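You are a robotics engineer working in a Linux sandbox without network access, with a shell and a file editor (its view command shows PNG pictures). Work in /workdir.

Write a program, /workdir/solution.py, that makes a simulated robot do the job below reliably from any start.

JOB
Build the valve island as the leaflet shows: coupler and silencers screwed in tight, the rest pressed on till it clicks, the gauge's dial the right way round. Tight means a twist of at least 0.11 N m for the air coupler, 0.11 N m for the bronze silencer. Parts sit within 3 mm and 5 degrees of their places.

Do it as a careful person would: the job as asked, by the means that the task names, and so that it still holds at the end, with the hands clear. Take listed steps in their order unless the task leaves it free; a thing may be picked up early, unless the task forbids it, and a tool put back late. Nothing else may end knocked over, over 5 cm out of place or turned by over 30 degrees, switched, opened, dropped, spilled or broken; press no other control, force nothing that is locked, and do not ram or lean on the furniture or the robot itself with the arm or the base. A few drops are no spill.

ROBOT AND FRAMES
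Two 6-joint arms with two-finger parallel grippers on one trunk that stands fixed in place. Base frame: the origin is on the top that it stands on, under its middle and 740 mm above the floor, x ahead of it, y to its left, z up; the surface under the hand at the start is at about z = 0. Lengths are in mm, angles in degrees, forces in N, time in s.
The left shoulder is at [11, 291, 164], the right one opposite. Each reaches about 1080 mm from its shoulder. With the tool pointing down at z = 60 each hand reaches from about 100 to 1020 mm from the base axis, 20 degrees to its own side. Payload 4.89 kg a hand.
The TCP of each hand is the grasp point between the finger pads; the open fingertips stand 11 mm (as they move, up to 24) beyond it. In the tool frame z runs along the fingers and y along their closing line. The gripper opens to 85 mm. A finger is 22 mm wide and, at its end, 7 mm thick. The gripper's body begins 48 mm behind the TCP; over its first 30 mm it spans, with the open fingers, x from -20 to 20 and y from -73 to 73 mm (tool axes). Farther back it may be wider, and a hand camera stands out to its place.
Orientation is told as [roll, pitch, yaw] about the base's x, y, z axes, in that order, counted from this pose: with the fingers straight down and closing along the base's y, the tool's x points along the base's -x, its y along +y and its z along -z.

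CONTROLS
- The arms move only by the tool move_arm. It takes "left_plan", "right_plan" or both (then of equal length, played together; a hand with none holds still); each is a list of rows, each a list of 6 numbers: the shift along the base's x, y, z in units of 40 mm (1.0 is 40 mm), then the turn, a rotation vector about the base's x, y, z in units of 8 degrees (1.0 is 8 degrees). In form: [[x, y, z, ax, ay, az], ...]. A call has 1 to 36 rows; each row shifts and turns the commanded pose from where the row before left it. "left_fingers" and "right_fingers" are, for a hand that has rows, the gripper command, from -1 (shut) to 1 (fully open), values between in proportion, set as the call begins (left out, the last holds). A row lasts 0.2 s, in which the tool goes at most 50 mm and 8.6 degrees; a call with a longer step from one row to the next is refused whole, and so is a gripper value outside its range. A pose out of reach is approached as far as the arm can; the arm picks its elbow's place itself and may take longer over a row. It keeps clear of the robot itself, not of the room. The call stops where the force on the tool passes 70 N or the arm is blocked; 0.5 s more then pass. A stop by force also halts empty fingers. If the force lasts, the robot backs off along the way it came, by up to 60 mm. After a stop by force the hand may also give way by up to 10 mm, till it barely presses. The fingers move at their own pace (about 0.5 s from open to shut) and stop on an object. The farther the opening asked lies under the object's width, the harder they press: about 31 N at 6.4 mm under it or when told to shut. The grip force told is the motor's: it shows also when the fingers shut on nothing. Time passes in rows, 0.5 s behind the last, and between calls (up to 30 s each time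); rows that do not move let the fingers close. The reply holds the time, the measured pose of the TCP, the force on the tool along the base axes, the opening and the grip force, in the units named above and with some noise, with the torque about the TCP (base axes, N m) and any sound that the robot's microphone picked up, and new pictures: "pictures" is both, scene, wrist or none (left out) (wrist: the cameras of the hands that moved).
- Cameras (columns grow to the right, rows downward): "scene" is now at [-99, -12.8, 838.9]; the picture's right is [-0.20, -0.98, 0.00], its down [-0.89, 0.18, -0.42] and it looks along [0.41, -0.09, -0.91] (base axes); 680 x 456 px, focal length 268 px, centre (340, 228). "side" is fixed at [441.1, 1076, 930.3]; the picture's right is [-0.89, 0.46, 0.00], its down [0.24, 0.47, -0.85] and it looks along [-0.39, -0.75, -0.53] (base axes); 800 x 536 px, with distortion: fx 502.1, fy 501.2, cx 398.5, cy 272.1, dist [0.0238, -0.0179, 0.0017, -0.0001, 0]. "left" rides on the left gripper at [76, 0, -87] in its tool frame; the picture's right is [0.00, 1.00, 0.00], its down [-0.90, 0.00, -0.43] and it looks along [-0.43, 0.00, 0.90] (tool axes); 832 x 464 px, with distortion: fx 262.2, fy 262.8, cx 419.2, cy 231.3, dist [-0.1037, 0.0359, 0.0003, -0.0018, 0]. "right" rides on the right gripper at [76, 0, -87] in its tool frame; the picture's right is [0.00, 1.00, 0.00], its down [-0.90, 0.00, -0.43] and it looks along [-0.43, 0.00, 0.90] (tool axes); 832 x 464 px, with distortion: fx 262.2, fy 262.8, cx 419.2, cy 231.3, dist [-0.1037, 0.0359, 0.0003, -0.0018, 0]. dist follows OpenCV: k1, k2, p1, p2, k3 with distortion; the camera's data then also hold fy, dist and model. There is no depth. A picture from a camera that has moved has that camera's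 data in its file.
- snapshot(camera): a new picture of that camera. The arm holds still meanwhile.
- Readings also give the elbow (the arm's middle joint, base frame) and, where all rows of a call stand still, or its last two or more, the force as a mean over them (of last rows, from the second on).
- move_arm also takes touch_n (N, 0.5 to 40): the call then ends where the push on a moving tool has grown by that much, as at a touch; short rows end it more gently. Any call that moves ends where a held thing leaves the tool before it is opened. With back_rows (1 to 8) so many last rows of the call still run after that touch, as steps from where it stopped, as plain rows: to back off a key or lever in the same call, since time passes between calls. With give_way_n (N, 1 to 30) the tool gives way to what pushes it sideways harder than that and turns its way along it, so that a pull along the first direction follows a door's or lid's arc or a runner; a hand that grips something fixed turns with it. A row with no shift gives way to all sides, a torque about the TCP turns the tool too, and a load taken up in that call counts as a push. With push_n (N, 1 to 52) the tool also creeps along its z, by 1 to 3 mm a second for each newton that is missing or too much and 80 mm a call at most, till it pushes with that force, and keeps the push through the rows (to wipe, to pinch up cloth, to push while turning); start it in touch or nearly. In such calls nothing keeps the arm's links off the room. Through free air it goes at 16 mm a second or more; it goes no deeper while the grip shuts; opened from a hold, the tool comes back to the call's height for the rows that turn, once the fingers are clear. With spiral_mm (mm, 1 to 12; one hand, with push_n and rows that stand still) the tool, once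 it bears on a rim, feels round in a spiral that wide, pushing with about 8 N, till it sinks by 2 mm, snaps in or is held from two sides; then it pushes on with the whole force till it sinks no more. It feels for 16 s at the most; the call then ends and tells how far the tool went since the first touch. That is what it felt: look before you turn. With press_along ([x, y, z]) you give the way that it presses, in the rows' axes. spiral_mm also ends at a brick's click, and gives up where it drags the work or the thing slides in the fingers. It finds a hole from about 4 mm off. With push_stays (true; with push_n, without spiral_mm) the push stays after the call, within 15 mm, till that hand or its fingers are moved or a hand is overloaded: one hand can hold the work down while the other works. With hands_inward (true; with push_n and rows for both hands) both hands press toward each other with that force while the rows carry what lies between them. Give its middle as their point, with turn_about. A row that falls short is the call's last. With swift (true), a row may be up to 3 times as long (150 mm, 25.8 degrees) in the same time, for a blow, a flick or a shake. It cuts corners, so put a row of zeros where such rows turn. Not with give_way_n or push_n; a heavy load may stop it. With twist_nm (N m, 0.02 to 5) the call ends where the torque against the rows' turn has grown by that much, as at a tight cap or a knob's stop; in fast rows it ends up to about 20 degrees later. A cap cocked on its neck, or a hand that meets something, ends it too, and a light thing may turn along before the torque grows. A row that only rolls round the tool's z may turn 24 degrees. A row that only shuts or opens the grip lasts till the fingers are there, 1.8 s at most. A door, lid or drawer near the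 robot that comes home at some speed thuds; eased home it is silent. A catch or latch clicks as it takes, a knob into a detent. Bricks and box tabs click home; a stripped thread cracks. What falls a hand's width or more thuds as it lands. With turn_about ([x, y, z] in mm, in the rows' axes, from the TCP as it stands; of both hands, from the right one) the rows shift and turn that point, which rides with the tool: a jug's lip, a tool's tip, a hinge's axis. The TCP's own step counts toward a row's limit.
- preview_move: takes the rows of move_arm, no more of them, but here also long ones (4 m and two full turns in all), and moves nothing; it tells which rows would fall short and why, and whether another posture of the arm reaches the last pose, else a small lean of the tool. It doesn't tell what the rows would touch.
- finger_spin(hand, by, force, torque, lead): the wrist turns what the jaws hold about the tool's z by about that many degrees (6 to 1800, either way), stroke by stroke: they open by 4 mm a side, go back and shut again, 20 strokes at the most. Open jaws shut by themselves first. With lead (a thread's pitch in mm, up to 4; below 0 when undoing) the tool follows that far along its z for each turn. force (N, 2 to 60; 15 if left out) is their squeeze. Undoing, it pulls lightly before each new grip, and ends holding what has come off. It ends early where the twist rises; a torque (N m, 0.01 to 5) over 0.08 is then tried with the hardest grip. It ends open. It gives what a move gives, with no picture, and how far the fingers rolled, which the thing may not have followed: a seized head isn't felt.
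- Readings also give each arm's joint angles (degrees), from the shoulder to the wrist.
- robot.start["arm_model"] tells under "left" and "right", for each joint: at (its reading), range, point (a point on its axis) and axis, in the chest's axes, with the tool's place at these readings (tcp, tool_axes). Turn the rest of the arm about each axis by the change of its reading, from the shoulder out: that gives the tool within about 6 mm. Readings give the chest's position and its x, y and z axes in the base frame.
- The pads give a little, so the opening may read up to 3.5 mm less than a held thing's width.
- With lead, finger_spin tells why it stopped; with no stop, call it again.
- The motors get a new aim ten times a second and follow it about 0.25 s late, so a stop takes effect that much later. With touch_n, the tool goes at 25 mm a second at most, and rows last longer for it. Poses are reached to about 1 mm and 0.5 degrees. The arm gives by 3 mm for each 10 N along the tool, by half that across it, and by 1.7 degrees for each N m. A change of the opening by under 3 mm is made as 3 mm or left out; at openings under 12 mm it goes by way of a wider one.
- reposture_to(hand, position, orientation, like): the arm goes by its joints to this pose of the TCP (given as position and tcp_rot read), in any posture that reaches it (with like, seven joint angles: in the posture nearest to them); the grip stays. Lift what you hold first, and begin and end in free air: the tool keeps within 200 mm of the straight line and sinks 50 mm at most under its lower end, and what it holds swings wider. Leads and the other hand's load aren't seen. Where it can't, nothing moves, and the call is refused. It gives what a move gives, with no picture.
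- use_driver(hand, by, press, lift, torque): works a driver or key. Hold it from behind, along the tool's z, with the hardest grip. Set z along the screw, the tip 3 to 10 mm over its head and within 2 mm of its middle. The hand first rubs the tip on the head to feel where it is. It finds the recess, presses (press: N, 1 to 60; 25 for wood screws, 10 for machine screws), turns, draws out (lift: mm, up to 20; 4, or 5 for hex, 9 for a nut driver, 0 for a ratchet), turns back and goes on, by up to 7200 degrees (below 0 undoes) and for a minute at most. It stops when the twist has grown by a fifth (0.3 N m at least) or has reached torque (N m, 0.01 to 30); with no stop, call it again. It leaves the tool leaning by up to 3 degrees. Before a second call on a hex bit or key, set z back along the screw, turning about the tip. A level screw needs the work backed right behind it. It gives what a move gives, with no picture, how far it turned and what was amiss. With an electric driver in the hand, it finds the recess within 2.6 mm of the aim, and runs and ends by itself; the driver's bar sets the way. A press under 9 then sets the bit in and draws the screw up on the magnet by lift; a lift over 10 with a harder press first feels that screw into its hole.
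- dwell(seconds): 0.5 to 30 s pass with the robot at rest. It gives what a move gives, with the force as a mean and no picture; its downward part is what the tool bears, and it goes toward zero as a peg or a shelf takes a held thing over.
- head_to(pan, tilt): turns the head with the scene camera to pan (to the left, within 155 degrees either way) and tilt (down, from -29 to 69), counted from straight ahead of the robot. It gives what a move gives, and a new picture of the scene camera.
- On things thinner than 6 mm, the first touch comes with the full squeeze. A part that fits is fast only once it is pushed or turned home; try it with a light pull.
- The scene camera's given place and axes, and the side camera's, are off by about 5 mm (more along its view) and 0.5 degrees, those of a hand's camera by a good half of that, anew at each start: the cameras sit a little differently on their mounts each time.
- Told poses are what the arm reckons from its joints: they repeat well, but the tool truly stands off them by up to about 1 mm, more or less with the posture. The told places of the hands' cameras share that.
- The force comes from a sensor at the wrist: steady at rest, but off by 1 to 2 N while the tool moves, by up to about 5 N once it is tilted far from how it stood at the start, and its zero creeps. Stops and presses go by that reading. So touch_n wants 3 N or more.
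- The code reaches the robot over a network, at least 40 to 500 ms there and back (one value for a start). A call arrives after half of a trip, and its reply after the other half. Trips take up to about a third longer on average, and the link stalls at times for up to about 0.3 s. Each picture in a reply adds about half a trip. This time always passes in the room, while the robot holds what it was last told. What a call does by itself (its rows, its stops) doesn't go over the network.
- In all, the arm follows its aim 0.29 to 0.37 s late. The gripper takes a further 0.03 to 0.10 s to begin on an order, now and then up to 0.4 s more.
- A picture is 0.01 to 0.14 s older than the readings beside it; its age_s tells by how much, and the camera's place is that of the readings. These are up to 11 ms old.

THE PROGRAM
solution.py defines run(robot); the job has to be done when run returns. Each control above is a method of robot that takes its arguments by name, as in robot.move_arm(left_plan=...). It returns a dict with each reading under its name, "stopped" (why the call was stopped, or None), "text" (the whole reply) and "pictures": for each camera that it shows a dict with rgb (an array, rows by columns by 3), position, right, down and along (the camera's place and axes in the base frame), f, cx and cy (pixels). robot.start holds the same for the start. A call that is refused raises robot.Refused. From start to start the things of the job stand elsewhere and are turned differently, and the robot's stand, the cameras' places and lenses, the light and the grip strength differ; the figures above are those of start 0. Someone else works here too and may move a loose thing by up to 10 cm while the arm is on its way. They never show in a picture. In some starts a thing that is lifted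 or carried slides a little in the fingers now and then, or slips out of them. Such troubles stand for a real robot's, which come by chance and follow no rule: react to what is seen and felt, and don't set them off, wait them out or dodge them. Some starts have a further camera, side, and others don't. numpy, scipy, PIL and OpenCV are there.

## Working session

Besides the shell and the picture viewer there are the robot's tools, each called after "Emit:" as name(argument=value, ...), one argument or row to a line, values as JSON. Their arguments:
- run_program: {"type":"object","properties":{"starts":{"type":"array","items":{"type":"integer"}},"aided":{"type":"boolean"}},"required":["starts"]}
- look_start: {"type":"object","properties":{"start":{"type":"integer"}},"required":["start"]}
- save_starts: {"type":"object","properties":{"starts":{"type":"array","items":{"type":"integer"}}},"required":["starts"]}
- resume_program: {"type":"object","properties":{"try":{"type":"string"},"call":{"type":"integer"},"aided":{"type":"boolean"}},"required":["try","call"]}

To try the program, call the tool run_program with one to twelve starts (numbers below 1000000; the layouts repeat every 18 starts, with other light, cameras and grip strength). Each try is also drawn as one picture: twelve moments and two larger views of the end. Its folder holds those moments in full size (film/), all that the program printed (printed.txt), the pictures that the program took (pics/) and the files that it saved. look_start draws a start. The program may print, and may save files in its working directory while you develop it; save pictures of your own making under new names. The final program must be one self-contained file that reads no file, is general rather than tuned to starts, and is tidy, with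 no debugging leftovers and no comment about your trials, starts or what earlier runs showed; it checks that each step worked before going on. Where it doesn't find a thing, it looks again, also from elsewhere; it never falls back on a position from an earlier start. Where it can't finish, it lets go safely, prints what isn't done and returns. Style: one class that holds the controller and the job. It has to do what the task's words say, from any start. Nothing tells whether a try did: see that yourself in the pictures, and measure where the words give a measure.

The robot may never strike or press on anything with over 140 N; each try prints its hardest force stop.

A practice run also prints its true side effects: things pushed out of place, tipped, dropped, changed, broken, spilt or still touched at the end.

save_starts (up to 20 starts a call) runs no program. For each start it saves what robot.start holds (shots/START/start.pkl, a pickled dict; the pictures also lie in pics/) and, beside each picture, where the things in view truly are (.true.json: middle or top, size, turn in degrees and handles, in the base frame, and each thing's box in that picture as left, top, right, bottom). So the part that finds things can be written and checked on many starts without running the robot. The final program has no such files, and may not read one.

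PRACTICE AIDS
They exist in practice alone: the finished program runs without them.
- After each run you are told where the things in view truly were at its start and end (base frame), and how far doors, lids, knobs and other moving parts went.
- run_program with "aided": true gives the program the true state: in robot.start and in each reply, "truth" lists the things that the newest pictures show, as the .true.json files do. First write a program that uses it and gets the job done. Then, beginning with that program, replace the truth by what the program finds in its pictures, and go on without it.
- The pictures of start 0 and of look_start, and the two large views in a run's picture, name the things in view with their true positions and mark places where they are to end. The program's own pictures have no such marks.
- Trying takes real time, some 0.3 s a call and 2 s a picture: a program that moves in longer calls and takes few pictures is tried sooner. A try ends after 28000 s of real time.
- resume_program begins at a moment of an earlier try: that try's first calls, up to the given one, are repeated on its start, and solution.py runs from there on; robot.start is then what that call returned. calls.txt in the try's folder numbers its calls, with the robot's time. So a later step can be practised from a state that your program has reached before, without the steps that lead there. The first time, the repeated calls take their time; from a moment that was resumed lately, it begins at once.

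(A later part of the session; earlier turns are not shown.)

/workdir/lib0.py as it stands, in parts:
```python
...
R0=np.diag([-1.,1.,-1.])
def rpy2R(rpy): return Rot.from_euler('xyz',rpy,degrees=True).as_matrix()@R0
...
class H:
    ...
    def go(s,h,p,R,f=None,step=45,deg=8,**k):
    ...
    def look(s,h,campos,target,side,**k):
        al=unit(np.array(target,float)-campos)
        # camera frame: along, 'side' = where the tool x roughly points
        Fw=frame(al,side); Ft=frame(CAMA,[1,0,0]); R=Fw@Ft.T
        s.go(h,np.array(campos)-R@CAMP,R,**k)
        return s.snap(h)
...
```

View /workdir/v/a.png

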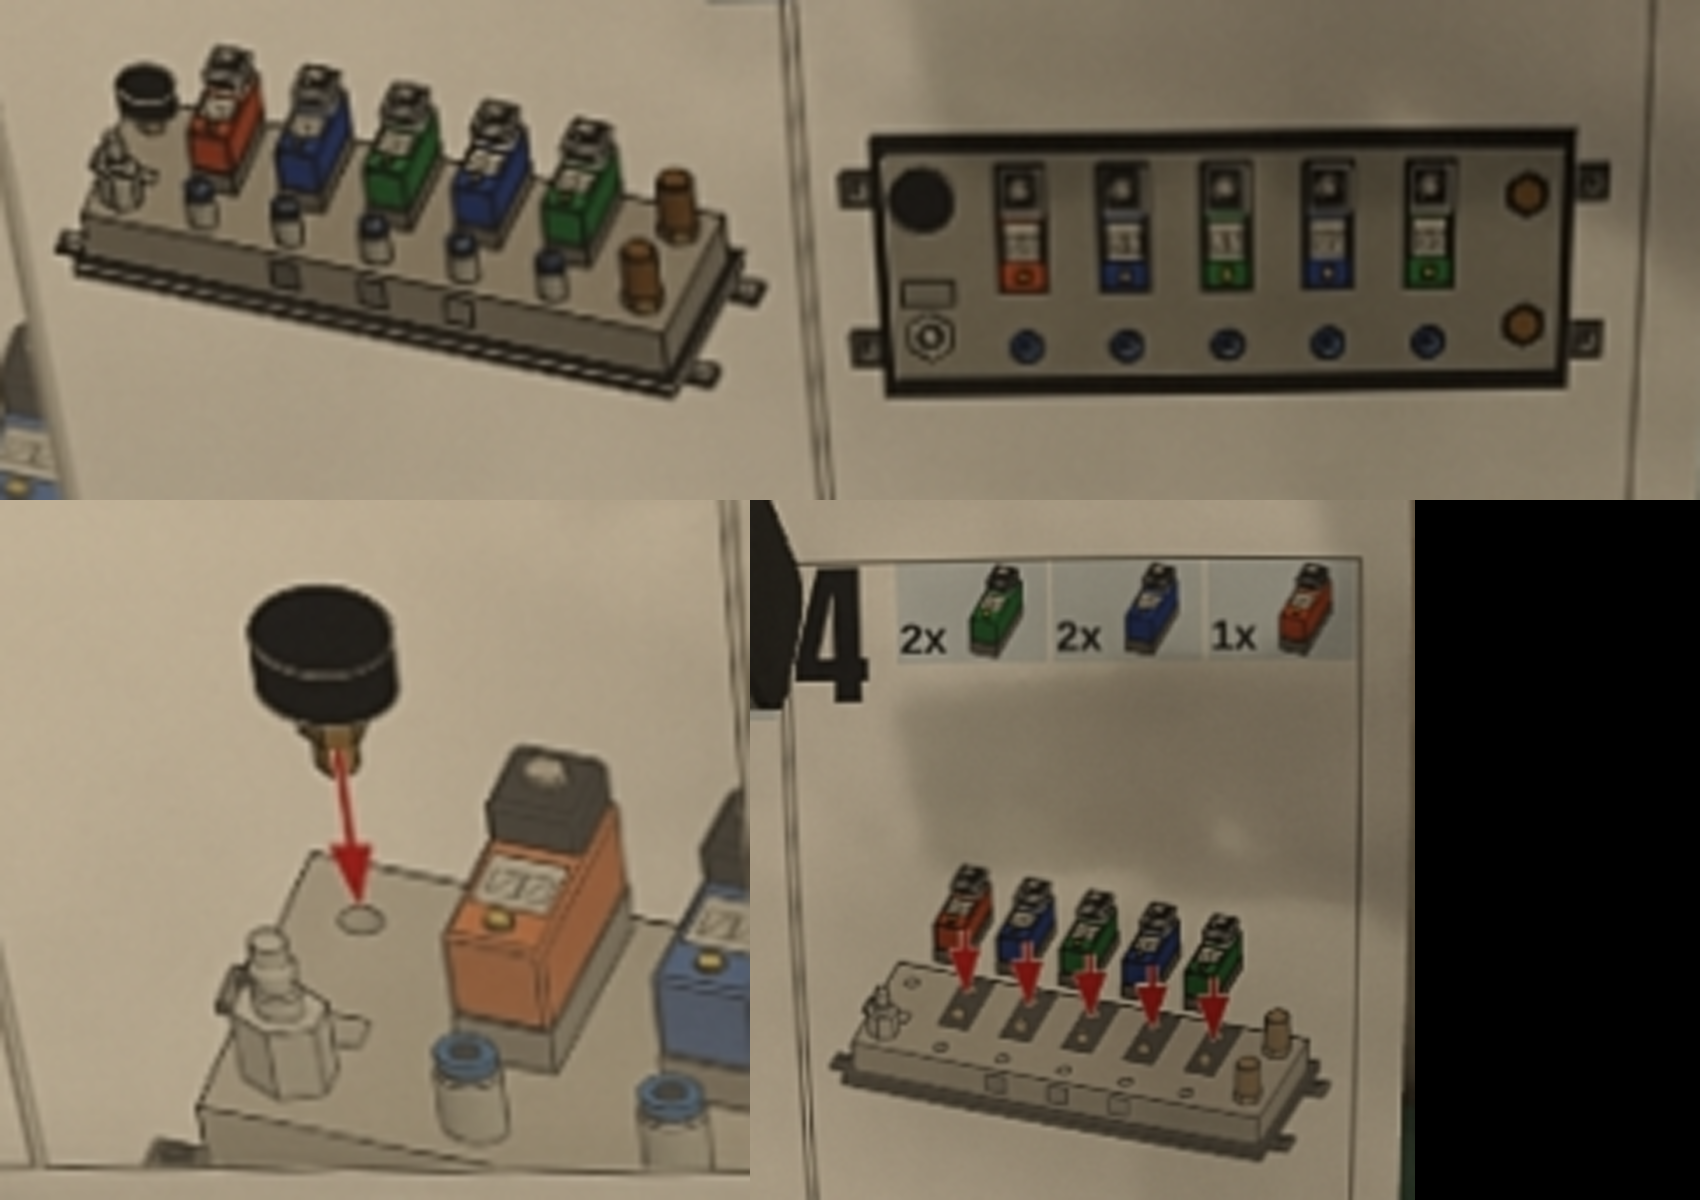

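View /workdir/runs/002_start0/film.png

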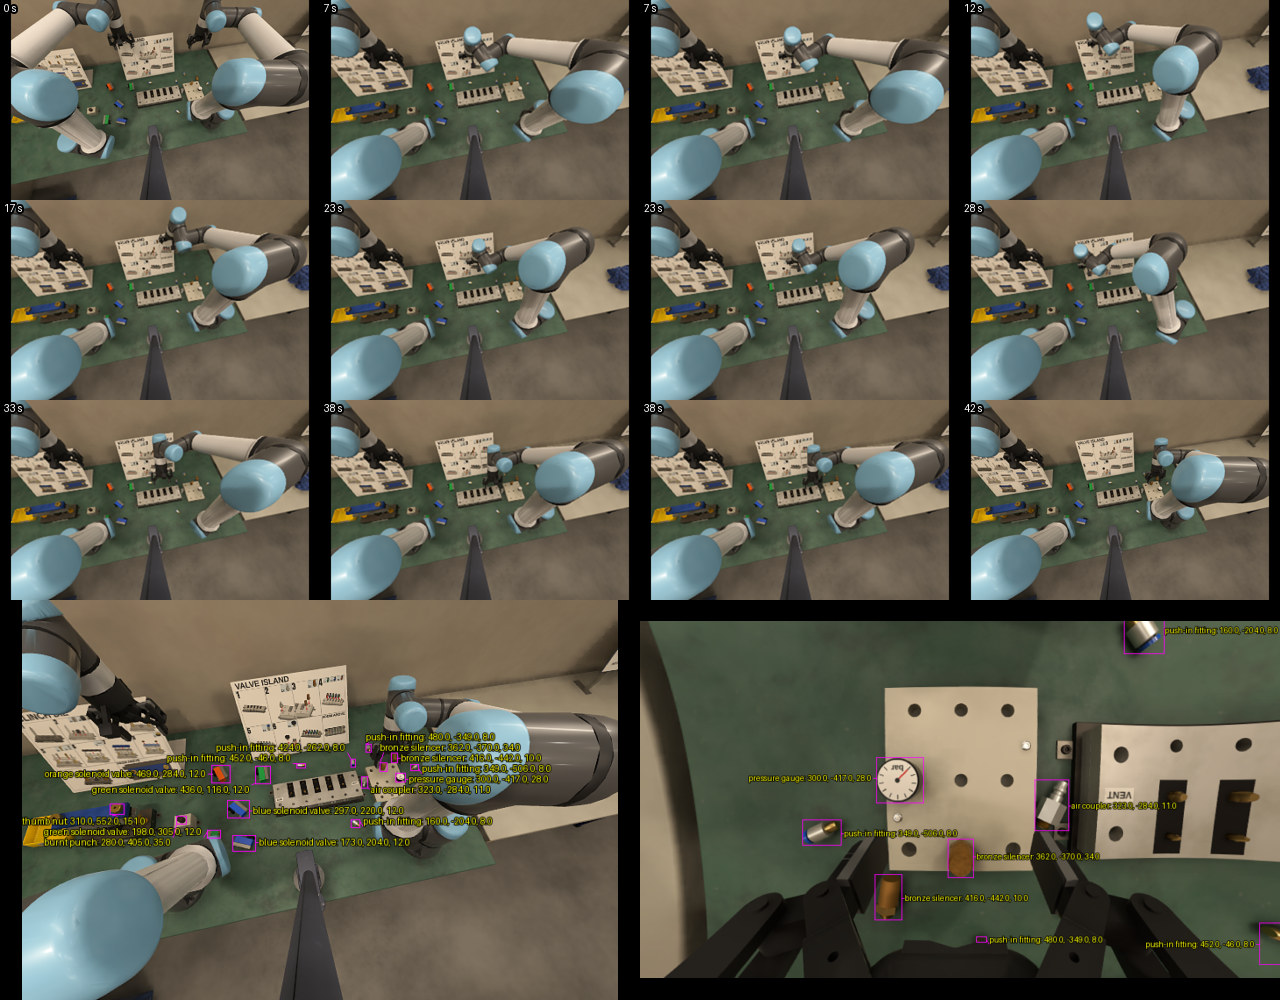

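```bash
cd /workdir; cat > geo.py <<'EOF'
import numpy as np, cv2, pickle, json, glob
def proj(c,P):
    P=np.asarray(P,float); d=P-c['position']
    z=d@c['along']; x=(d@c['right'])/z; y=(d@c['down'])/z
    if 'dist' in c:
        k1,k2,p1,p2,k3=c['dist']; r2=x*x+y*y; s=1+k1*r2+k2*r2*r2+k3*r2**3
        x,y=x*s+2*p1*x*y+p2*(r2+2*x*x), y*s+p1*(r2+2*y*y)+2*p2*x*y
    return np.stack([c['cx']+c['f']*x,c['cy']+c.get('fy',c['f'])*y],-1),z
def ray(c,uv):
    uv=np.asarray(uv,float); xd=(uv[...,0]-c['cx'])/c['f']; yd=(uv[...,1]-c['cy'])/c.get('fy',c['f']); x,y=xd.copy(),yd.copy()
    if 'dist' in c:
        k1,k2,p1,p2,k3=c['dist']
        for _ in range(30):
            r2=x*x+y*y; s=1+k1*r2+k2*r2*r2+k3*r2**3
            x,y=(xd-2*p1*x*y-p2*(r2+2*x*x))/s,(yd-p1*(r2+2*y*y)-2*p2*x*y)/s
    return x[...,None]*c['right']+y[...,None]*c['down']+c['along']
def onz(c,uv,z):
    r=ray(c,uv); return c['position']+r*((z-c['position'][2])/r[...,2])[...,None]
def warp(c,o,u,v,w,h):
    g=np.array(o)+np.arange(w)[None,:,None]*np.array(u)+np.arange(h)[:,None,None]*np.array(v)
    uv,z=proj(c,g); uv[z<=0]=-10
    return cv2.remap(c['rgb'],uv[...,0].astype('f4'),uv[...,1].astype('f4'),cv2.INTER_CUBIC)
def truth(s):
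    seen={}
    for f in glob.glob(f'shots/{s}/pics/*.true.json'):
        for t in json.load(open(f))['things']: seen[(t['name'],tuple(t['centre']))]=t
    return list(seen.values())
def start(s): return pickle.load(open(f'shots/{s}/start.pkl','rb'))
def save(n,rgb): cv2.imwrite(n,np.ascontiguousarray(rgb[...,::-1]))
EOF
python3 -c "
from geo import *
out=[]
for s in range(18):
    d=start(s); L=[t for t in truth(s) if t['name']=='leaflet' and t['centre'][1]<300][0]
    a=np.radians(L['yaw']); u=np.array([np.cos(a),np.sin(a),0]); n=np.array([-u[1],u[0],0]); c=np.array(L['centre'])
    bot=c-n*96; bot[2]=0; up=n*np.sin(np.radians(28))+np.array([0,0,np.cos(np.radians(28))])
    row=[warp(d['pictures'][k],bot+u*-10+up*130,u/1.2,-up/1.2,280,150) for k in ('left','right')]
    out.append(np.hstack(row))
save('v/a.png',np.vstack([np.hstack(out[i:i+3]) for i in range(0,18,3)]))
"
```

```text
(no output)
```

View /workdir/v/a.png

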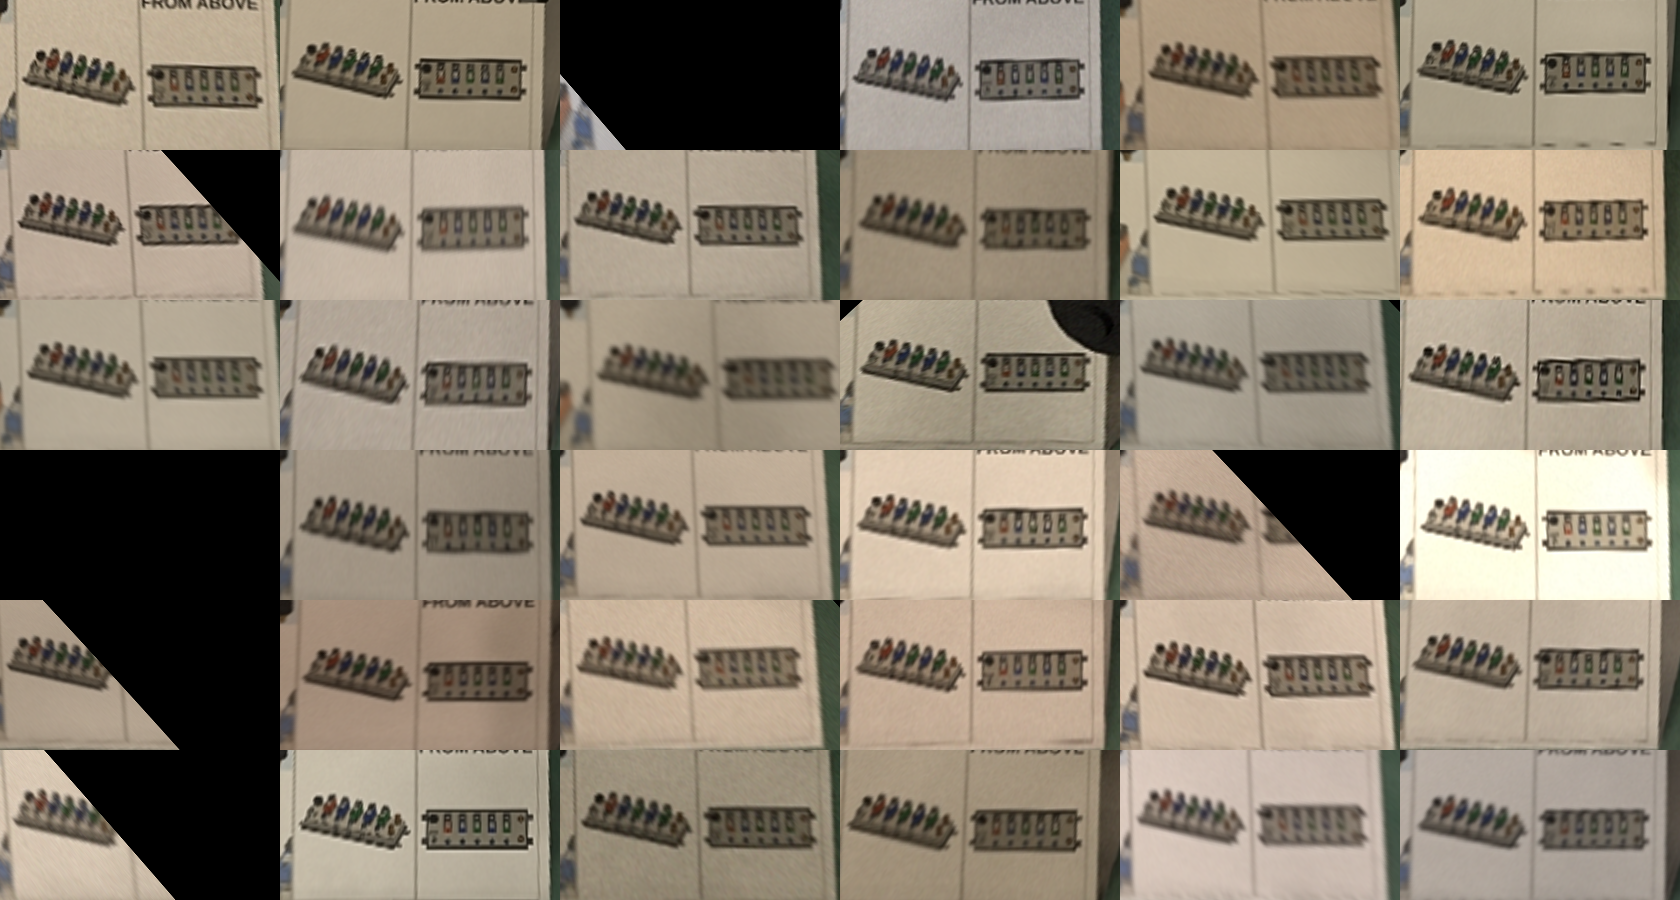

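```bash
cd /workdir; cat > ex1.py <<'EOF'
def run(robot):
    s=H(robot)
    s.go('left',[400,420,350],R0)
    s.go('right',[380,-200,280],R0)
    def L(name,cp,tg,side=(-1,0,0)):
        s.look('right',np.array(cp,float),tg,side); s.log[-1]=(name,)+s.log[-1][1:]
    L('m',[300,-120,260],[315,-120,30])
    L('m',[300,-120,260],[315,-120,30],(0,1,0))
    L('m',[300,-120,260],[315,-120,30],(0.9,1,0))
    L('m',[300,-120,260],[315,-120,30],(0,1,0))
    L('m',[300,-120,260],[315,-120,30],(-1,0,0))
    L('m',[300,-120,260],[315,-120,30],(0,-1,0))
    L('m',[200,-120,200],[310,-120,30])
    L('m',[190,-20,130],[330,-20,40])
    L('m',[190,-220,130],[330,-220,40])
    L('m',[200,-370,160],[320,-370,30])
    L('m',[300,-370,200],[315,-370,30])
    L('m',[300,-280,180],[315,-280,30])
    L('m',[300,-120,180],[315,-120,30])
    L('m',[300,40,180],[315,40,30])
    L('v',[280,220,150],[297,220,0])
    L('v',[400,116,130],[436,116,0])
    L('v',[390,116,130],[470,116,0])
    s.go('right',[400,-46,200],R0)
    L('f',[410,-46,130],[452,-46,0])
    L('f',[390,-262,130],[424,-262,0])
    s.go('right',[420,-442,200],R0)
    L('s',[416,-442,160],[450,-442,0])
    s.save()
EOF
cat lib0.py ex1.py > solution.py
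```

```text
(no output)
```

Emit:
run_program(
  starts=[0],
  aided=true,
)

```text
start 0: the program ran to its end; ended at 73 s after 44 calls; force stops 0; side effects: none; picture: runs/003_start0/film.png
truly, at the start (base frame, mm): air coupler middle [323.0, -284.0, 11.0], turned -114.0 degrees; bronze silencer middle [362.0, -370.0, 34.0], turned 90.0 degrees; bronze silencer middle [416.0, -442.0, 10.0], turned -100.0 degrees; orange solenoid valve middle [469.0, 284.0, 12.0], turned 149.0 degrees; blue solenoid valve middle [173.0, 204.0, 12.0], turned -28.0 degrees; green solenoid valve middle [198.0, 305.0, 12.0], turned -121.0 degrees; blue solenoid valve middle [297.0, 220.0, 12.0], turned 127.0 degrees; green solenoid valve middle [436.0, 116.0, 12.0], turned 88.0 degrees; push-in fitting middle [452.0, -46.0, 8.0], turned -101.0 degrees; push-in fitting middle [424.0, -262.0, 8.0], turned -7.0 degrees; push-in fitting middle [480.0, -349.0, 8.0], turned -180.0 degrees; push-in fitting middle [160.0, -204.0, 8.0], turned -142.0 degrees; push-in fitting middle [349.0, -506.0, 8.0], turned 113.0 degrees; pressure gauge middle [300.0, -417.0, 28.0], turned -90.0 degrees; leaflet middle [618.0, -62.0, 133.0], turned -88.0 degrees
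truly, at the end (base frame, mm): air coupler middle [323.0, -284.0, 11.0], turned -114.0 degrees; bronze silencer middle [362.0, -370.0, 34.0], turned 90.0 degrees; bronze silencer middle [416.0, -442.0, 10.0], turned -100.0 degrees; orange solenoid valve middle [469.0, 284.0, 12.0], turned 149.0 degrees; blue solenoid valve middle [173.0, 204.0, 12.0], turned -28.0 degrees; green solenoid valve middle [198.0, 305.0, 12.0], turned -121.0 degrees; blue solenoid valve middle [297.0, 220.0, 12.0], turned 127.0 degrees; green solenoid valve middle [503.0, 95.0, 12.0], turned 106.0 degrees; push-in fitting middle [452.0, -46.0, 8.0], turned -101.0 degrees; push-in fitting middle [424.0, -262.0, 8.0], turned -7.0 degrees; push-in fitting middle [480.0, -349.0, 8.0], turned -180.0 degrees; push-in fitting middle [160.0, -204.0, 8.0], turned -142.0 degrees; push-in fitting middle [349.0, -506.0, 8.0], turned 113.0 degrees; pressure gauge middle [300.0, -417.0, 28.0], turned -90.0 degrees; thumb nut middle [310.0, 552.0, 151.0], turned -90.0 degrees; blue top plate middle [310.0, 640.0, 134.0], turned -90.0 degrees
8] F [0.9, 0.1, -0.2] gap 85.3 t 30.6
go right [300.4 -20.   96.1] -> [300.2 -20.1  95.8] [-0.2, -31.7, -0.2] stop None J [55.5, 9.0, 0.0, 134.4, 162.4, 115.9, 51.4] F [1.3, 0.3, -0.8] gap 85.3 t 33.4
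go right [ 300.4 -220.    96.1] -> [ 299.5 -198.3   96. ] [0.2, -32.0, 0.2] stop None J [30.4, -14.0, 0.0, 159.4, 173.9, 105.3, 26.2] F [1.4, 0.4, -1.1] gap 85.3 t 36.3
go right [ 298.4 -370.    99.4] -> [ 299.6 -198.3   96.1] [0.0, -32.0, 0.2] stop None J [30.5, -13.9, 0.0, 159.3, 173.8, 105.5, 26.3] F [1.2, 0.5, -1.0] gap 85.3 t 38.5
go right [ 340.9 -370.    92. ] -> [ 341.1 -370.    91.7] [0.2, 20.6, -0.2] stop None J [-13.6, -9.0, 0.0, 135.1, 106.0, 94.5, -12.6] F [-0.6, -0.5, 0.2] gap 85.3 t 41.9
go right [ 342.1 -280.    72.4] -> [ 342.3 -279.9   72.8] [-0.1, 19.6, -0.1] stop None J [1.0, -3.7, 0.0, 134.0, 110.7, 89.7, 1.1] F [-1.6, -0.7, 1.1] gap 85.3 t 44.4
go right [ 342.1 -120.    72.4] -> [ 342.4 -120.1   72.5] [-0.2, 20.0, 0.0] stop None J [23.0, 8.0, 0.0, 122.2, 111.6, 82.5, 21.8] F [-1.0, -0.6, 0.7] gap 85.3 t 47.0
go right [342.1  40.   72.4] -> [342.1  40.3  72.3] [-0.1, 19.4, 0.2] stop None J [38.6, 21.8, 0.0, 104.3, 110.7, 78.2, 36.8] F [-0.8, -0.4, 0.5] gap 85.3 t 49.8
go right [323.5 220.   43. ] -> [323.1 219.3  43.5] [0.1, 19.4, -0.2] stop None J [51.1, 40.3, 0.0, 79.5, 107.5, 74.9, 49.7] F [-1.3, -0.5, 0.5] gap 85.3 t 52.7
go right [459.8 116.   31.1] -> [460.  115.8  30.5] [0.4, 9.9, 0.0] stop None J [39.3, 37.2, 0.0, 87.1, 116.8, 83.5, 38.9] F [-1.3, -0.5, 1.2] gap 85.3 t 55.7
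go right [474.9 116.   51.6] -> [474.9 116.6  51.7] [0.0, -6.1, -0.1] stop None J [42.4, 33.5, 0.0, 93.1, 131.1, 94.1, 42.3] F [-0.1, -0.1, -0.5] gap 85.3 t 58.2
go right [400 -46 200] -> [399.9 -45.5 199.9] [-0.1, -0.4, 0.1] stop None J [32.5, 3.2, 0.0, 108.9, 112.3, 90.3, 32.4] F [0.0, -0.4, -0.4] gap 85.3 t 61.4
go right [473.9 -46.   33.8] -> [473.9 -46.1  34. ] [0.0, 7.9, 0.2] stop None J [26.6, 24.8, 0.0, 107.5, 125.2, 86.5, 26.2] F [0.0, -0.3, 0.7] gap 85.3 t 63.6
go right [ 448.3 -262.    30.3] -> [ 448.2 -262.3   30. ] [0.3, 10.4, 0.2] stop None J [3.0, 11.2, 0.0, 127.5, 128.4, 89.2, 2.7] F [-0.9, 0.0, 0.0] gap 85.3 t 66.6
go right [ 420 -442  200] -> [ 420.  -442.2  199.9] [-0.2, 0.1, -0.1] stop None J [-25.2, -18.8, 0.0, 127.3, 108.6, 90.2, -25.0] F [-0.1, 0.2, -0.4] gap 85.3 t 69.7
go right [ 469.7 -442.    57.7] -> [ 469.9 -442.5   57.4] [-0.2, 13.7, -0.1] stop None J [-19.4, 8.8, 0.0, 124.5, 120.5, 94.6, -18.7] F [-0.7, -0.6, 1.2] gap 85.3 t 71.7
```

```bash
cd /workdir; cat > sheet.py <<'EOF'
import sys,pickle,cv2,numpy as np
def sheet(ims,cols,out,s=1.0):
    ims=[cv2.resize(np.ascontiguousarray(i),None,fx=s,fy=s,interpolation=cv2.INTER_AREA if s<1 else cv2.INTER_CUBIC) for i in ims]
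    h=max(i.shape[0] for i in ims); w=max(i.shape[1] for i in ims)
    rows=(len(ims)+cols-1)//cols; o=np.zeros((rows*h,cols*w,3),np.uint8)
    for k,i in enumerate(ims): o[k//cols*h:k//cols*h+i.shape[0],k%cols*w:k%cols*w+i.shape[1]]=i
    cv2.imwrite(out,o[...,::-1])
EOF
python3 -c "
from sheet import *
L=pickle.load(open('runs/003_start0/log.pkl','rb'))
print(len(L))
for k,l in enumerate(L): print(k,[ (t['centre'],t['yaw']) for t in l[3]['truth'] if t['name'].startswith('green')])
sheet([L[k][2]['rgb'][::-1,::-1] for k in (7,11,14,15,16,17,18,19)],2,'v/a.png')
"
```

```text
20
0 [([198.0, 305.0, 12.0], -121.0), ([436.0, 116.0, 12.0], 88.0)]
1 [([198.0, 305.0, 12.0], -121.0), ([436.0, 116.0, 12.0], 88.0)]
2 [([198.0, 305.0, 12.0], -121.0), ([436.0, 116.0, 12.0], 88.0)]
3 [([198.0, 305.0, 12.0], -121.0), ([436.0, 116.0, 12.0], 88.0)]
4 [([198.0, 305.0, 12.0], -121.0), ([436.0, 116.0, 12.0], 88.0)]
5 [([198.0, 305.0, 12.0], -121.0), ([436.0, 116.0, 12.0], 88.0)]
6 [([198.0, 305.0, 12.0], -121.0), ([436.0, 116.0, 12.0], 88.0)]
7 [([198.0, 305.0, 12.0], -121.0), ([436.0, 116.0, 12.0], 88.0)]
8 [([198.0, 305.0, 12.0], -121.0), ([436.0, 116.0, 12.0], 88.0)]
9 [([198.0, 305.0, 12.0], -121.0), ([436.0, 116.0, 12.0], 88.0)]
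10 [([198.0, 305.0, 12.0], -121.0), ([436.0, 116.0, 12.0], 88.0)]
11 [([198.0, 305.0, 12.0], -121.0), ([436.0, 116.0, 12.0], 88.0)]
12 [([198.0, 305.0, 12.0], -121.0), ([436.0, 116.0, 12.0], 88.0)]
13 [([198.0, 305.0, 12.0], -121.0), ([436.0, 116.0, 12.0], 88.0)]
14 [([198.0, 305.0, 12.0], -121.0), ([436.0, 116.0, 12.0], 88.0)]
15 [([198.0, 305.0, 12.0], -121.0), ([496.0, 93.0, 12.0], 104.0)]
16 [([198.0, 305.0, 12.0], -121.0), ([503.0, 95.0, 12.0], 106.0)]
17 [([198.0, 305.0, 12.0], -121.0), ([503.0, 95.0, 12.0], 106.0)]
18 [([198.0, 305.0, 12.0], -121.0), ([503.0, 95.0, 12.0], 106.0)]
19 [([198.0, 305.0, 12.0], -121.0), ([503.0, 95.0, 12.0], 106.0)]
```

View /workdir/v/a.png

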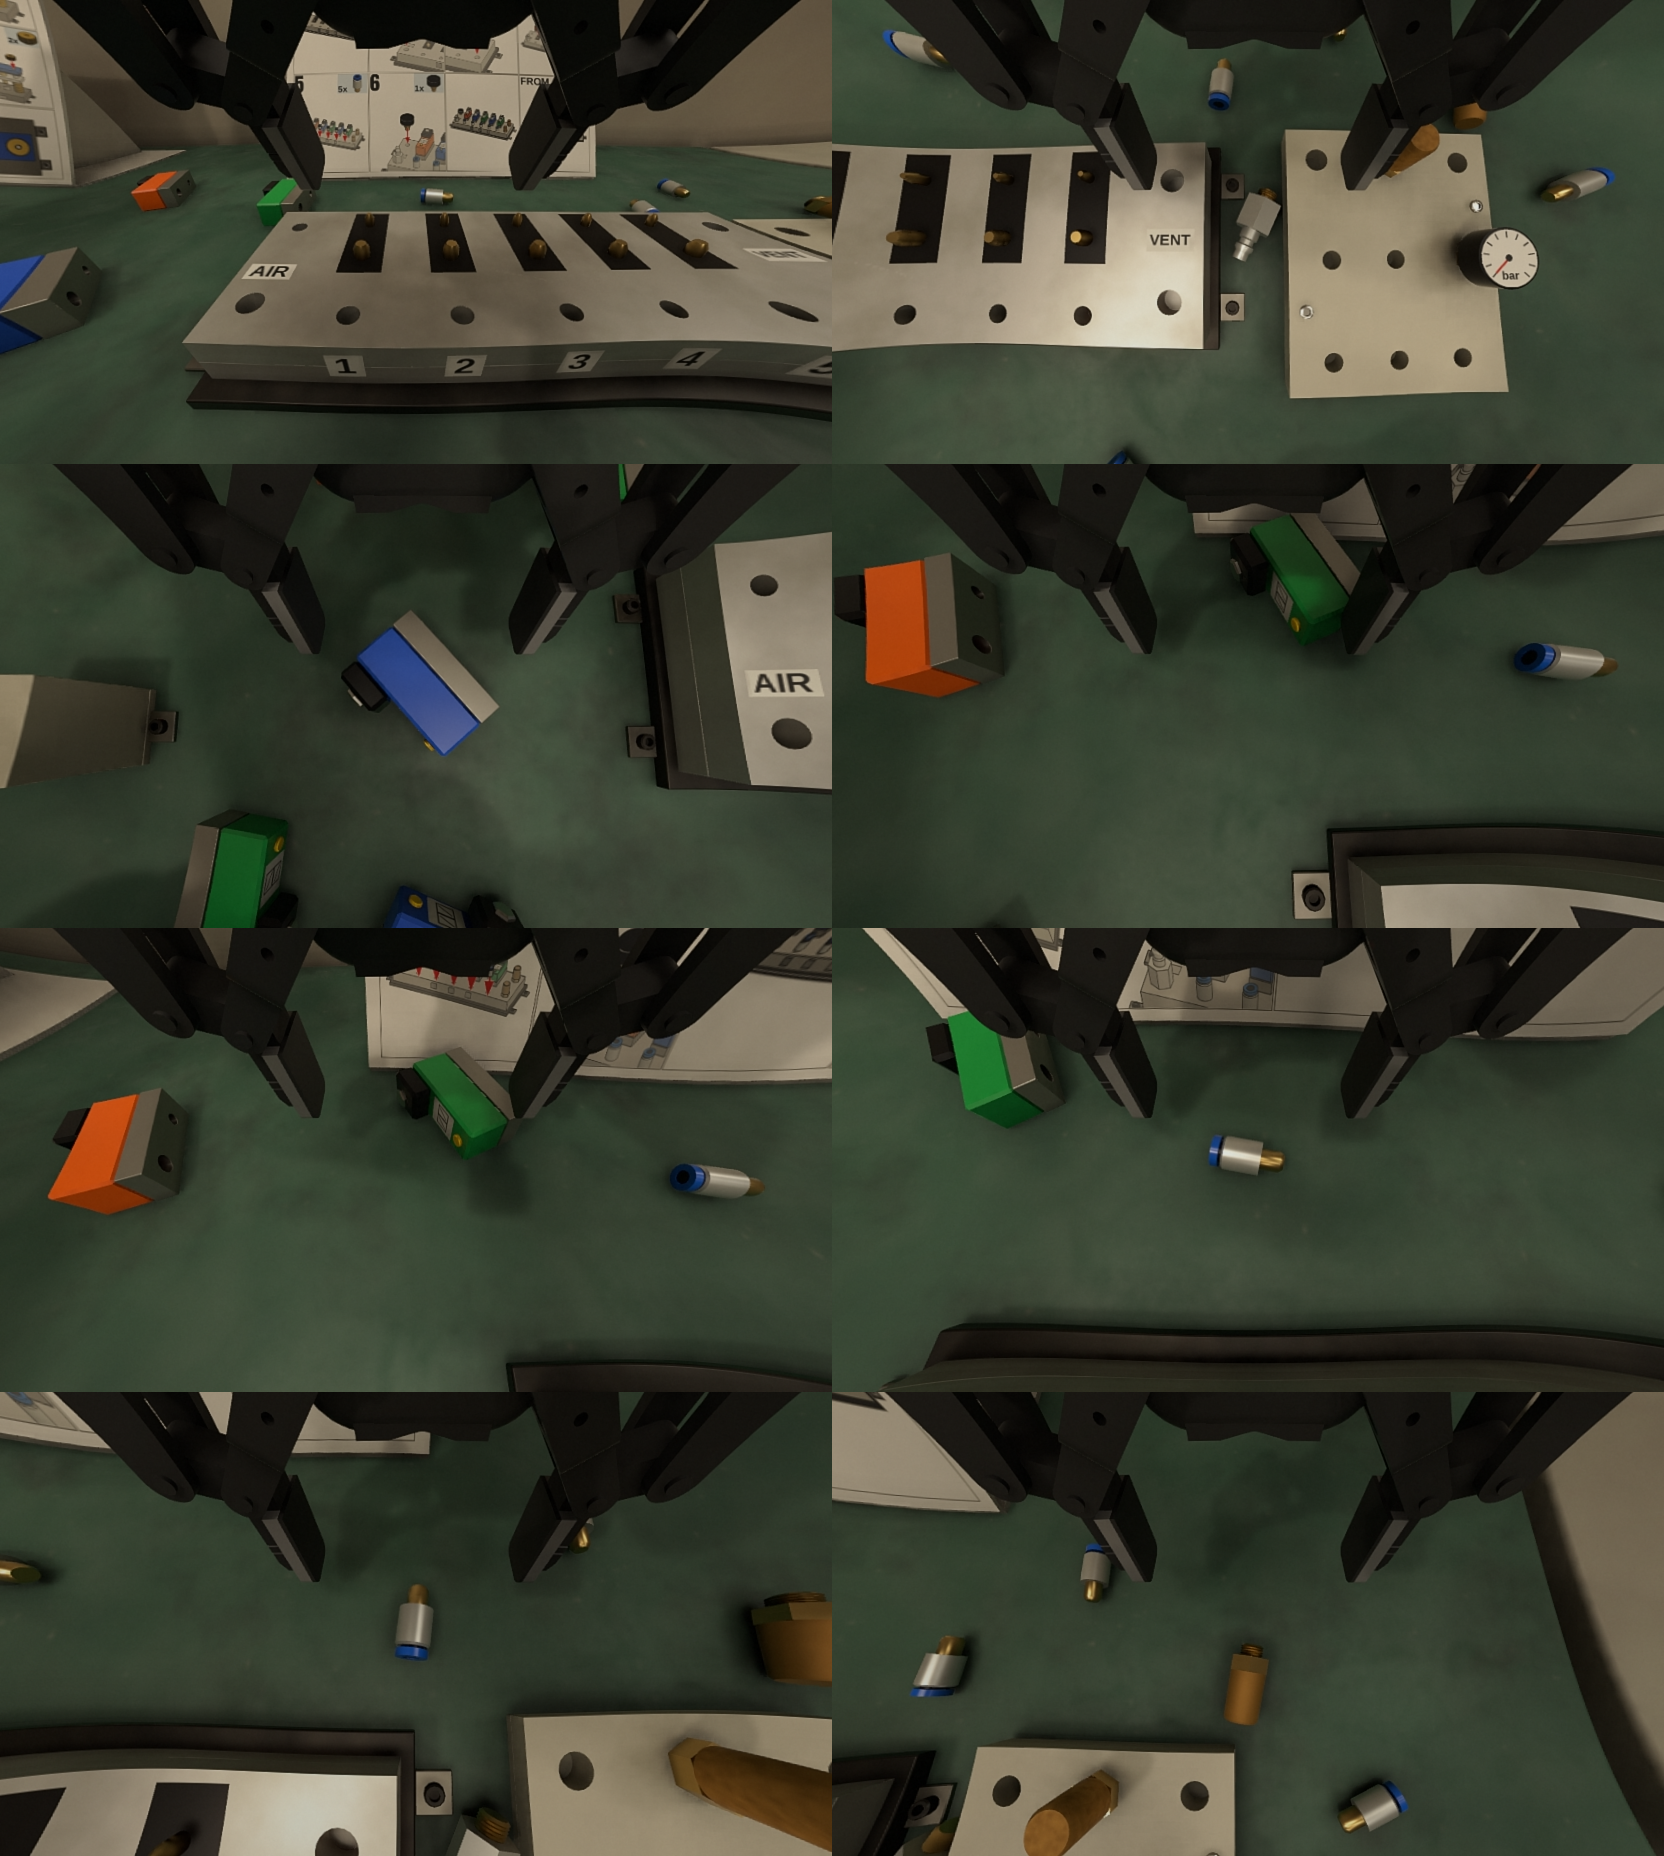

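```bash
cd /workdir; python3 -c "
from geo import *
from sheet import sheet
L=pickle.load(open('runs/003_start0/log.pkl','rb'))
def o(k,z,s=1): return warp(L[k][2],[400,80,z],[0,-1/s,0],[-1/s,0,0],int(540*s),int(190*s))
for z in range(30,60,2):
    a=cv2.cvtColor(o(0,z),cv2.COLOR_RGB2GRAY).astype('f4'); r=[]
    for k in (6,12,13):
        b=cv2.cvtColor(o(k,z),cv2.COLOR_RGB2GRAY).astype('f4'); f=lambda i:(i-cv2.GaussianBlur(i,(0,0),4))[90:150,70:300].ravel()
        r.append(np.corrcoef(f(a),f(b))[0,1])
    print(z,np.round(r,2))
sheet([o(0,44,3),o(12,44,3)],1,'v/a.png')
"
```

```text
30 [0.14 0.71 0.21]
32 [0.27 0.75 0.23]
34 [0.53 0.78 0.24]
36 [0.89 0.87 0.33]
38 [0.82 0.89 0.44]
40 [0.46 0.9  0.67]
42 [0.25 0.8  0.48]
44 [0.18 0.71 0.28]
46 [0.13 0.66 0.22]
48 [0.11 0.55 0.18]
50 [0.08 0.47 0.15]
52 [0.01 0.42 0.11]
54 [-0.03  0.35  0.09]
56 [-0.04  0.29  0.05]
58 [-0.02  0.26  0.01]
```

View /workdir/v/a.png

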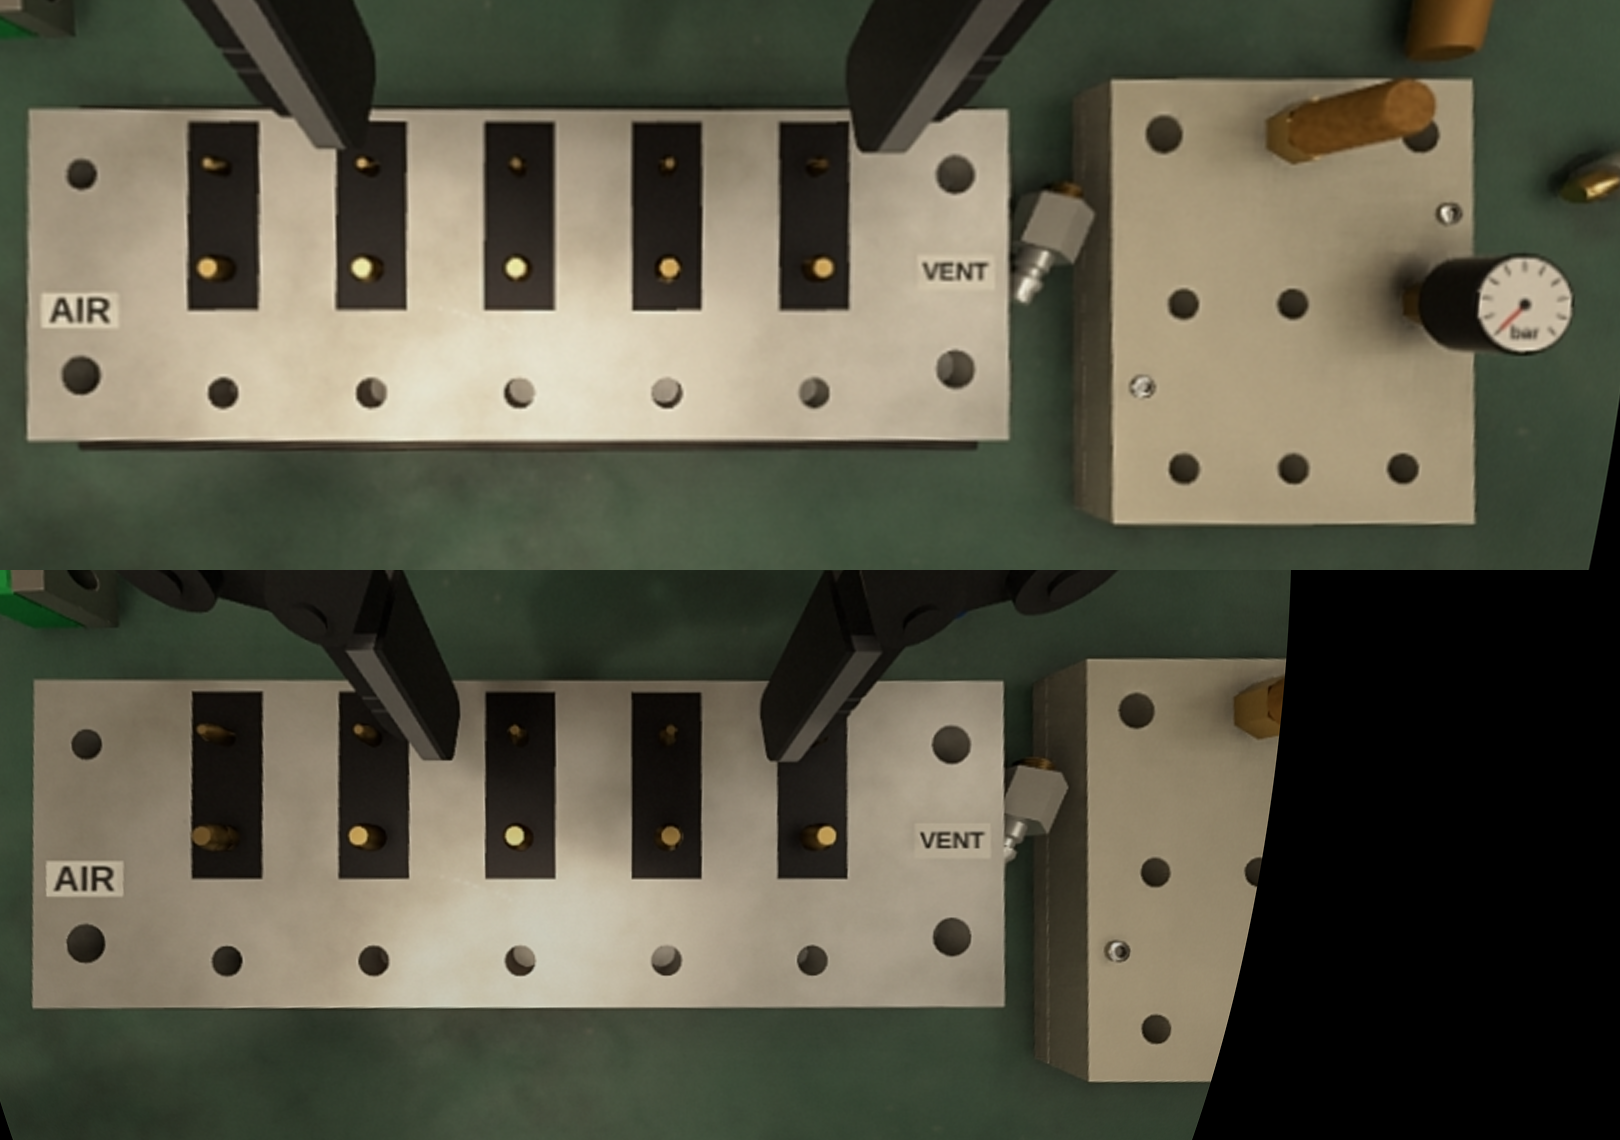

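```bash
cd /workdir; cat > ba0.py <<'EOF'
from geo import *
from lib0 import rpy2R
from scipy.optimize import least_squares
from scipy.spatial.transform import Rotation as Rot
from scipy.ndimage import map_coordinates
L=pickle.load(open('runs/003_start0/log.pkl','rb'))
def g(px,py,z): # from ortho z=44 view 0
    P=np.array([400-py/3,80-px/3,44]); c=L[0][2]['position']; return c+(P-c)*(z-c[2])/(44-c[2])
M=[(81,173,5.2),(81,375,6.4),(222,392,5.2),(371,392,5.2),(519,392,5.2),(667,392,5.2),(814,392,5.2),(955,369,6.4),(955,174,6.4)]
K=[(1164,134,6.5),(1420,134,6.5),(1183,303,5.5),(1293,303,5.5),(1184,468,5.5),(1293,468,5.5),(1403,468,5.5)]
pts=np.array([g(a,b,39) for a,b,r in M]+[g(a,b,25) for a,b,r in K]); rad=np.array([m[2] for m in M+K])
def circ(c,P,r,w=3):
    G=cv2.cvtColor(c['rgb'],cv2.COLOR_RGB2GRAY).astype('f4')
    P=P.copy()
    for it in range(3):
        a=np.linspace(0,2*np.pi,40,endpoint=False); rr=np.arange(max(1,r-w),r+w,0.1); d=np.stack([np.cos(a),np.sin(a),0*a],-1)
        uv,z=proj(c,P+d[:,None]*rr[None,:,None])
        if (z<=0).any() or uv.min()<3 or uv[...,0].max()>828 or uv[...,1].max()>460: return None
        I=map_coordinates(G,[uv[...,1],uv[...,0]],order=3); gr=np.gradient(I,axis=1); k=gr.argmax(1); e=P[:2]+d[:,:2]*rr[k][:,None]
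        o=least_squares(lambda x:np.linalg.norm(e-x[:2],axis=1)-x[2],[P[0],P[1],r],loss='cauchy',f_scale=0.2)
        P[:2]=o.x[:2]; w=1.5
    inl=(abs(o.fun)<0.35).mean()
    if inl<0.75 or abs(o.x[2]-r)>1: return None
    return proj(c,P)[0],o.x[2]
def cam(k,x):
    c=dict(L[k][2]); r=L[k][3]; R=rpy2R(r['right_tcp_rot'])
    dR=R@Rot.from_rotvec(x[3:6],degrees=True).as_matrix()@R.T
    c['position']=c['position']+R@x[:3]
    for n in('right','down','along'): c[n]=dR@c[n]
    return c
x=np.r_[np.zeros(6),39,25,pts[:,:2].ravel()]
def P(x): return np.c_[x[8:].reshape(-1,2),[x[6]]*len(M)+[x[7]]*len(K)]
for it in range(3):
    obs=[]
    for k in range(14):
        for j,p in enumerate(P(x)):
            o=circ(cam(k,x),p,rad[j])
            if o: obs.append((k,j,o[0],o[1]))
    def f(x):
        C=[cam(k,x) for k in range(14)]; p=P(x)
        return np.concatenate([proj(C[k],p[j])[0]-uv for k,j,uv,r in obs]+[x[:3]/20,x[3:6]/2])
    o=least_squares(f,x,loss='soft_l1',f_scale=0.5); x=o.x
    print(len(obs),np.round(x[:8],2),np.std(o.fun))
print(np.round(np.c_[P(x),[np.median([r for k,j,u,r in obs if j==i]) for i in range(len(rad))]],2))
res=o.fun[:-6].reshape(-1,2)
for k in range(14):
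    m=np.array([b[0]==k for b in obs])
    if m.any(): print(k,m.sum(),np.round(res[m].mean(0),2),np.round(res[m].std(0),2))
pickle.dump([cam(k,x) for k in range(len(L))],open('cams3.pkl','wb'))
EOF
python3 ba0.py
```

```text
Traceback (most recent call last):
  File "/workdir/ba0.py", line 37, in <module>
    o=circ(cam(k,x),p,rad[j])
           ~~~^^^^^
  File "/workdir/ba0.py", line 26, in cam
    c=dict(L[k][2]); r=L[k][3]; R=rpy2R(r['right_tcp_rot'])
                                        ~^^^^^^^^^^^^^^^^^
KeyError: 'right_tcp_rot'
```

```bash
cd /workdir; python3 -c "
import pickle
L=pickle.load(open('runs/003_start0/log.pkl','rb'))
print({k:v for k,v in L[0][3].items() if k!='truth'}); print({k:v for k,v in L[0][2].items() if k!='rgb'})
"
sed -i "s/R=rpy2R(r\['right_tcp_rot'\])/R=np.column_stack([c['right'],c['down'],c['along']])@np.array([[0,1,0],[-0.9033,0,-0.4291],[-0.4291,0,0.9033]])/" ba0.py; python3 ba0.py
```

```text
{'stopped': None, 'text': 'taken', 'taken': ''}
{'position': array([ 300.5, -121. ,  259. ]), 'right': array([0.0041, 1.    , 0.0071]), 'down': array([ 0.9979, -0.0045,  0.0645]), 'along': array([ 0.0646,  0.0068, -0.9978]), 'f': 262.2, 'cx': 419.2, 'cy': 231.3, 'fy': 262.8, 'dist': array([-0.1037,  0.0359,  0.0003, -0.0018,  0.    ]), 'model': 'radial', 'age_s': 0.036}
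130 [-2.21  2.59  4.34  0.17 -0.23  0.06 35.69 19.82] 0.18908893931035115
148 [-2.37  2.59  4.25  0.17 -0.2   0.04 35.73 19.81] 0.2129092069626543
148 [-2.37  2.59  4.25  0.17 -0.2   0.04 35.73 19.81] 0.21223147547819704
[[ 344.06   57.44   35.73    5.11]
 [ 276.2    57.46   35.73    6.54]
 [ 270.2     9.6    35.73    5.14]
 [ 270.26  -40.38   35.73    5.17]
 [ 270.28  -90.31   35.73    5.17]
 [ 270.31 -140.24   35.73    5.2 ]
 [ 270.25 -190.26   35.73    5.16]
 [ 278.3  -238.2    35.73    6.56]
 [ 344.24 -238.21   35.73    6.54]
 [ 362.21 -323.16   19.81    6.79]
 [ 362.34 -417.12   19.81    6.81]
 [ 300.33 -330.16   19.81    5.58]
 [ 300.39 -370.16   19.81    5.57]
 [ 240.51 -330.11   19.81    5.62]
 [ 240.4  -370.21   19.81    5.61]
 [ 240.33 -410.31   19.81    5.61]]
0 15 [0.29 0.23] [0.09 0.07]
1 9 [ 0.05 -0.2 ] [0.08 0.11]
2 8 [ 0.28 -0.1 ] [0.11 0.21]
3 9 [-0.02 -0.05] [0.11 0.11]
4 15 [0.07 0.26] [0.15 0.09]
5 8 [-0.16 -0.02] [0.09 0.12]
6 15 [-0.03 -0.17] [0.13 0.1 ]
7 7 [-0.33  0.17] [0.15 0.17]
8 11 [-0.06  0.11] [0.19 0.14]
9 10 [-0.07  0.13] [0.14 0.15]
10 11 [-0.1   0.09] [0.19 0.1 ]
11 12 [-0.05 -0.01] [0.22 0.13]
12 12 [ 0.18 -0.24] [0.15 0.09]
13 6 [-0.06 -0.36] [0.07 0.06]
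```

```bash
cd /workdir; cat > meas.py <<'EOF'
from geo import *
from sheet import sheet
C=pickle.load(open('cams3.pkl','rb'))
def view(c,o,u,v,W,Hh,s=8,step=5):
    o=np.array(o,float);u=np.array(u,float);v=np.array(v,float)
    im=warp(c,o-u*W/2-v*Hh/2,u/s,v/s,int(W*s),int(Hh*s)); im=(255*(im/255.)**0.7).astype('u1')
    for a in range(-int(W/2)//step*step,int(W/2)+1,step):
        X=int((a+W/2)*s); cv2.line(im,(X,0),(X,8),(255,255,0),1)
        if a%10==0:
            cv2.putText(im,str(a),(X-8,22),0,0.4,(255,255,0),1); im[::4,min(max(X,0),im.shape[1]-1)]=(255,255,0)
    for a in range(-int(Hh/2)//step*step,int(Hh/2)+1,step):
        Y=int((a+Hh/2)*s); cv2.line(im,(0,Y),(8,Y),(255,255,0),1)
        if a%10==0:
            cv2.putText(im,str(a),(10,Y+4),0,0.4,(255,255,0),1); im[min(max(Y,0),im.shape[0]-1),::4]=(255,255,0)
    return im
def ax(a): a=np.radians(a); return np.array([np.cos(a),np.sin(a),0]),np.array([np.sin(a),-np.cos(a),0])
if __name__=='__main__':
    ims=[view(C[14],[297,220,24],*ax(127-90),70,70),
     view(C[17],[452,-46,8],*ax(-101),70,70), view(C[19],[416,-442,10],*ax(-100-90),70,70), view(C[11],[323,-284,11],*ax(-114-90),70,70),
     view(C[12],[330,-90.3,36.5],[0,-1,0],[-1,0,0],70,70), view(C[13],[330,-90.3,36],[1,0,0],[0,0,-1],70,70)]
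    sheet(ims,3,'v/a.png')
EOF
python3 meas.py
```

```text
(no output)
```

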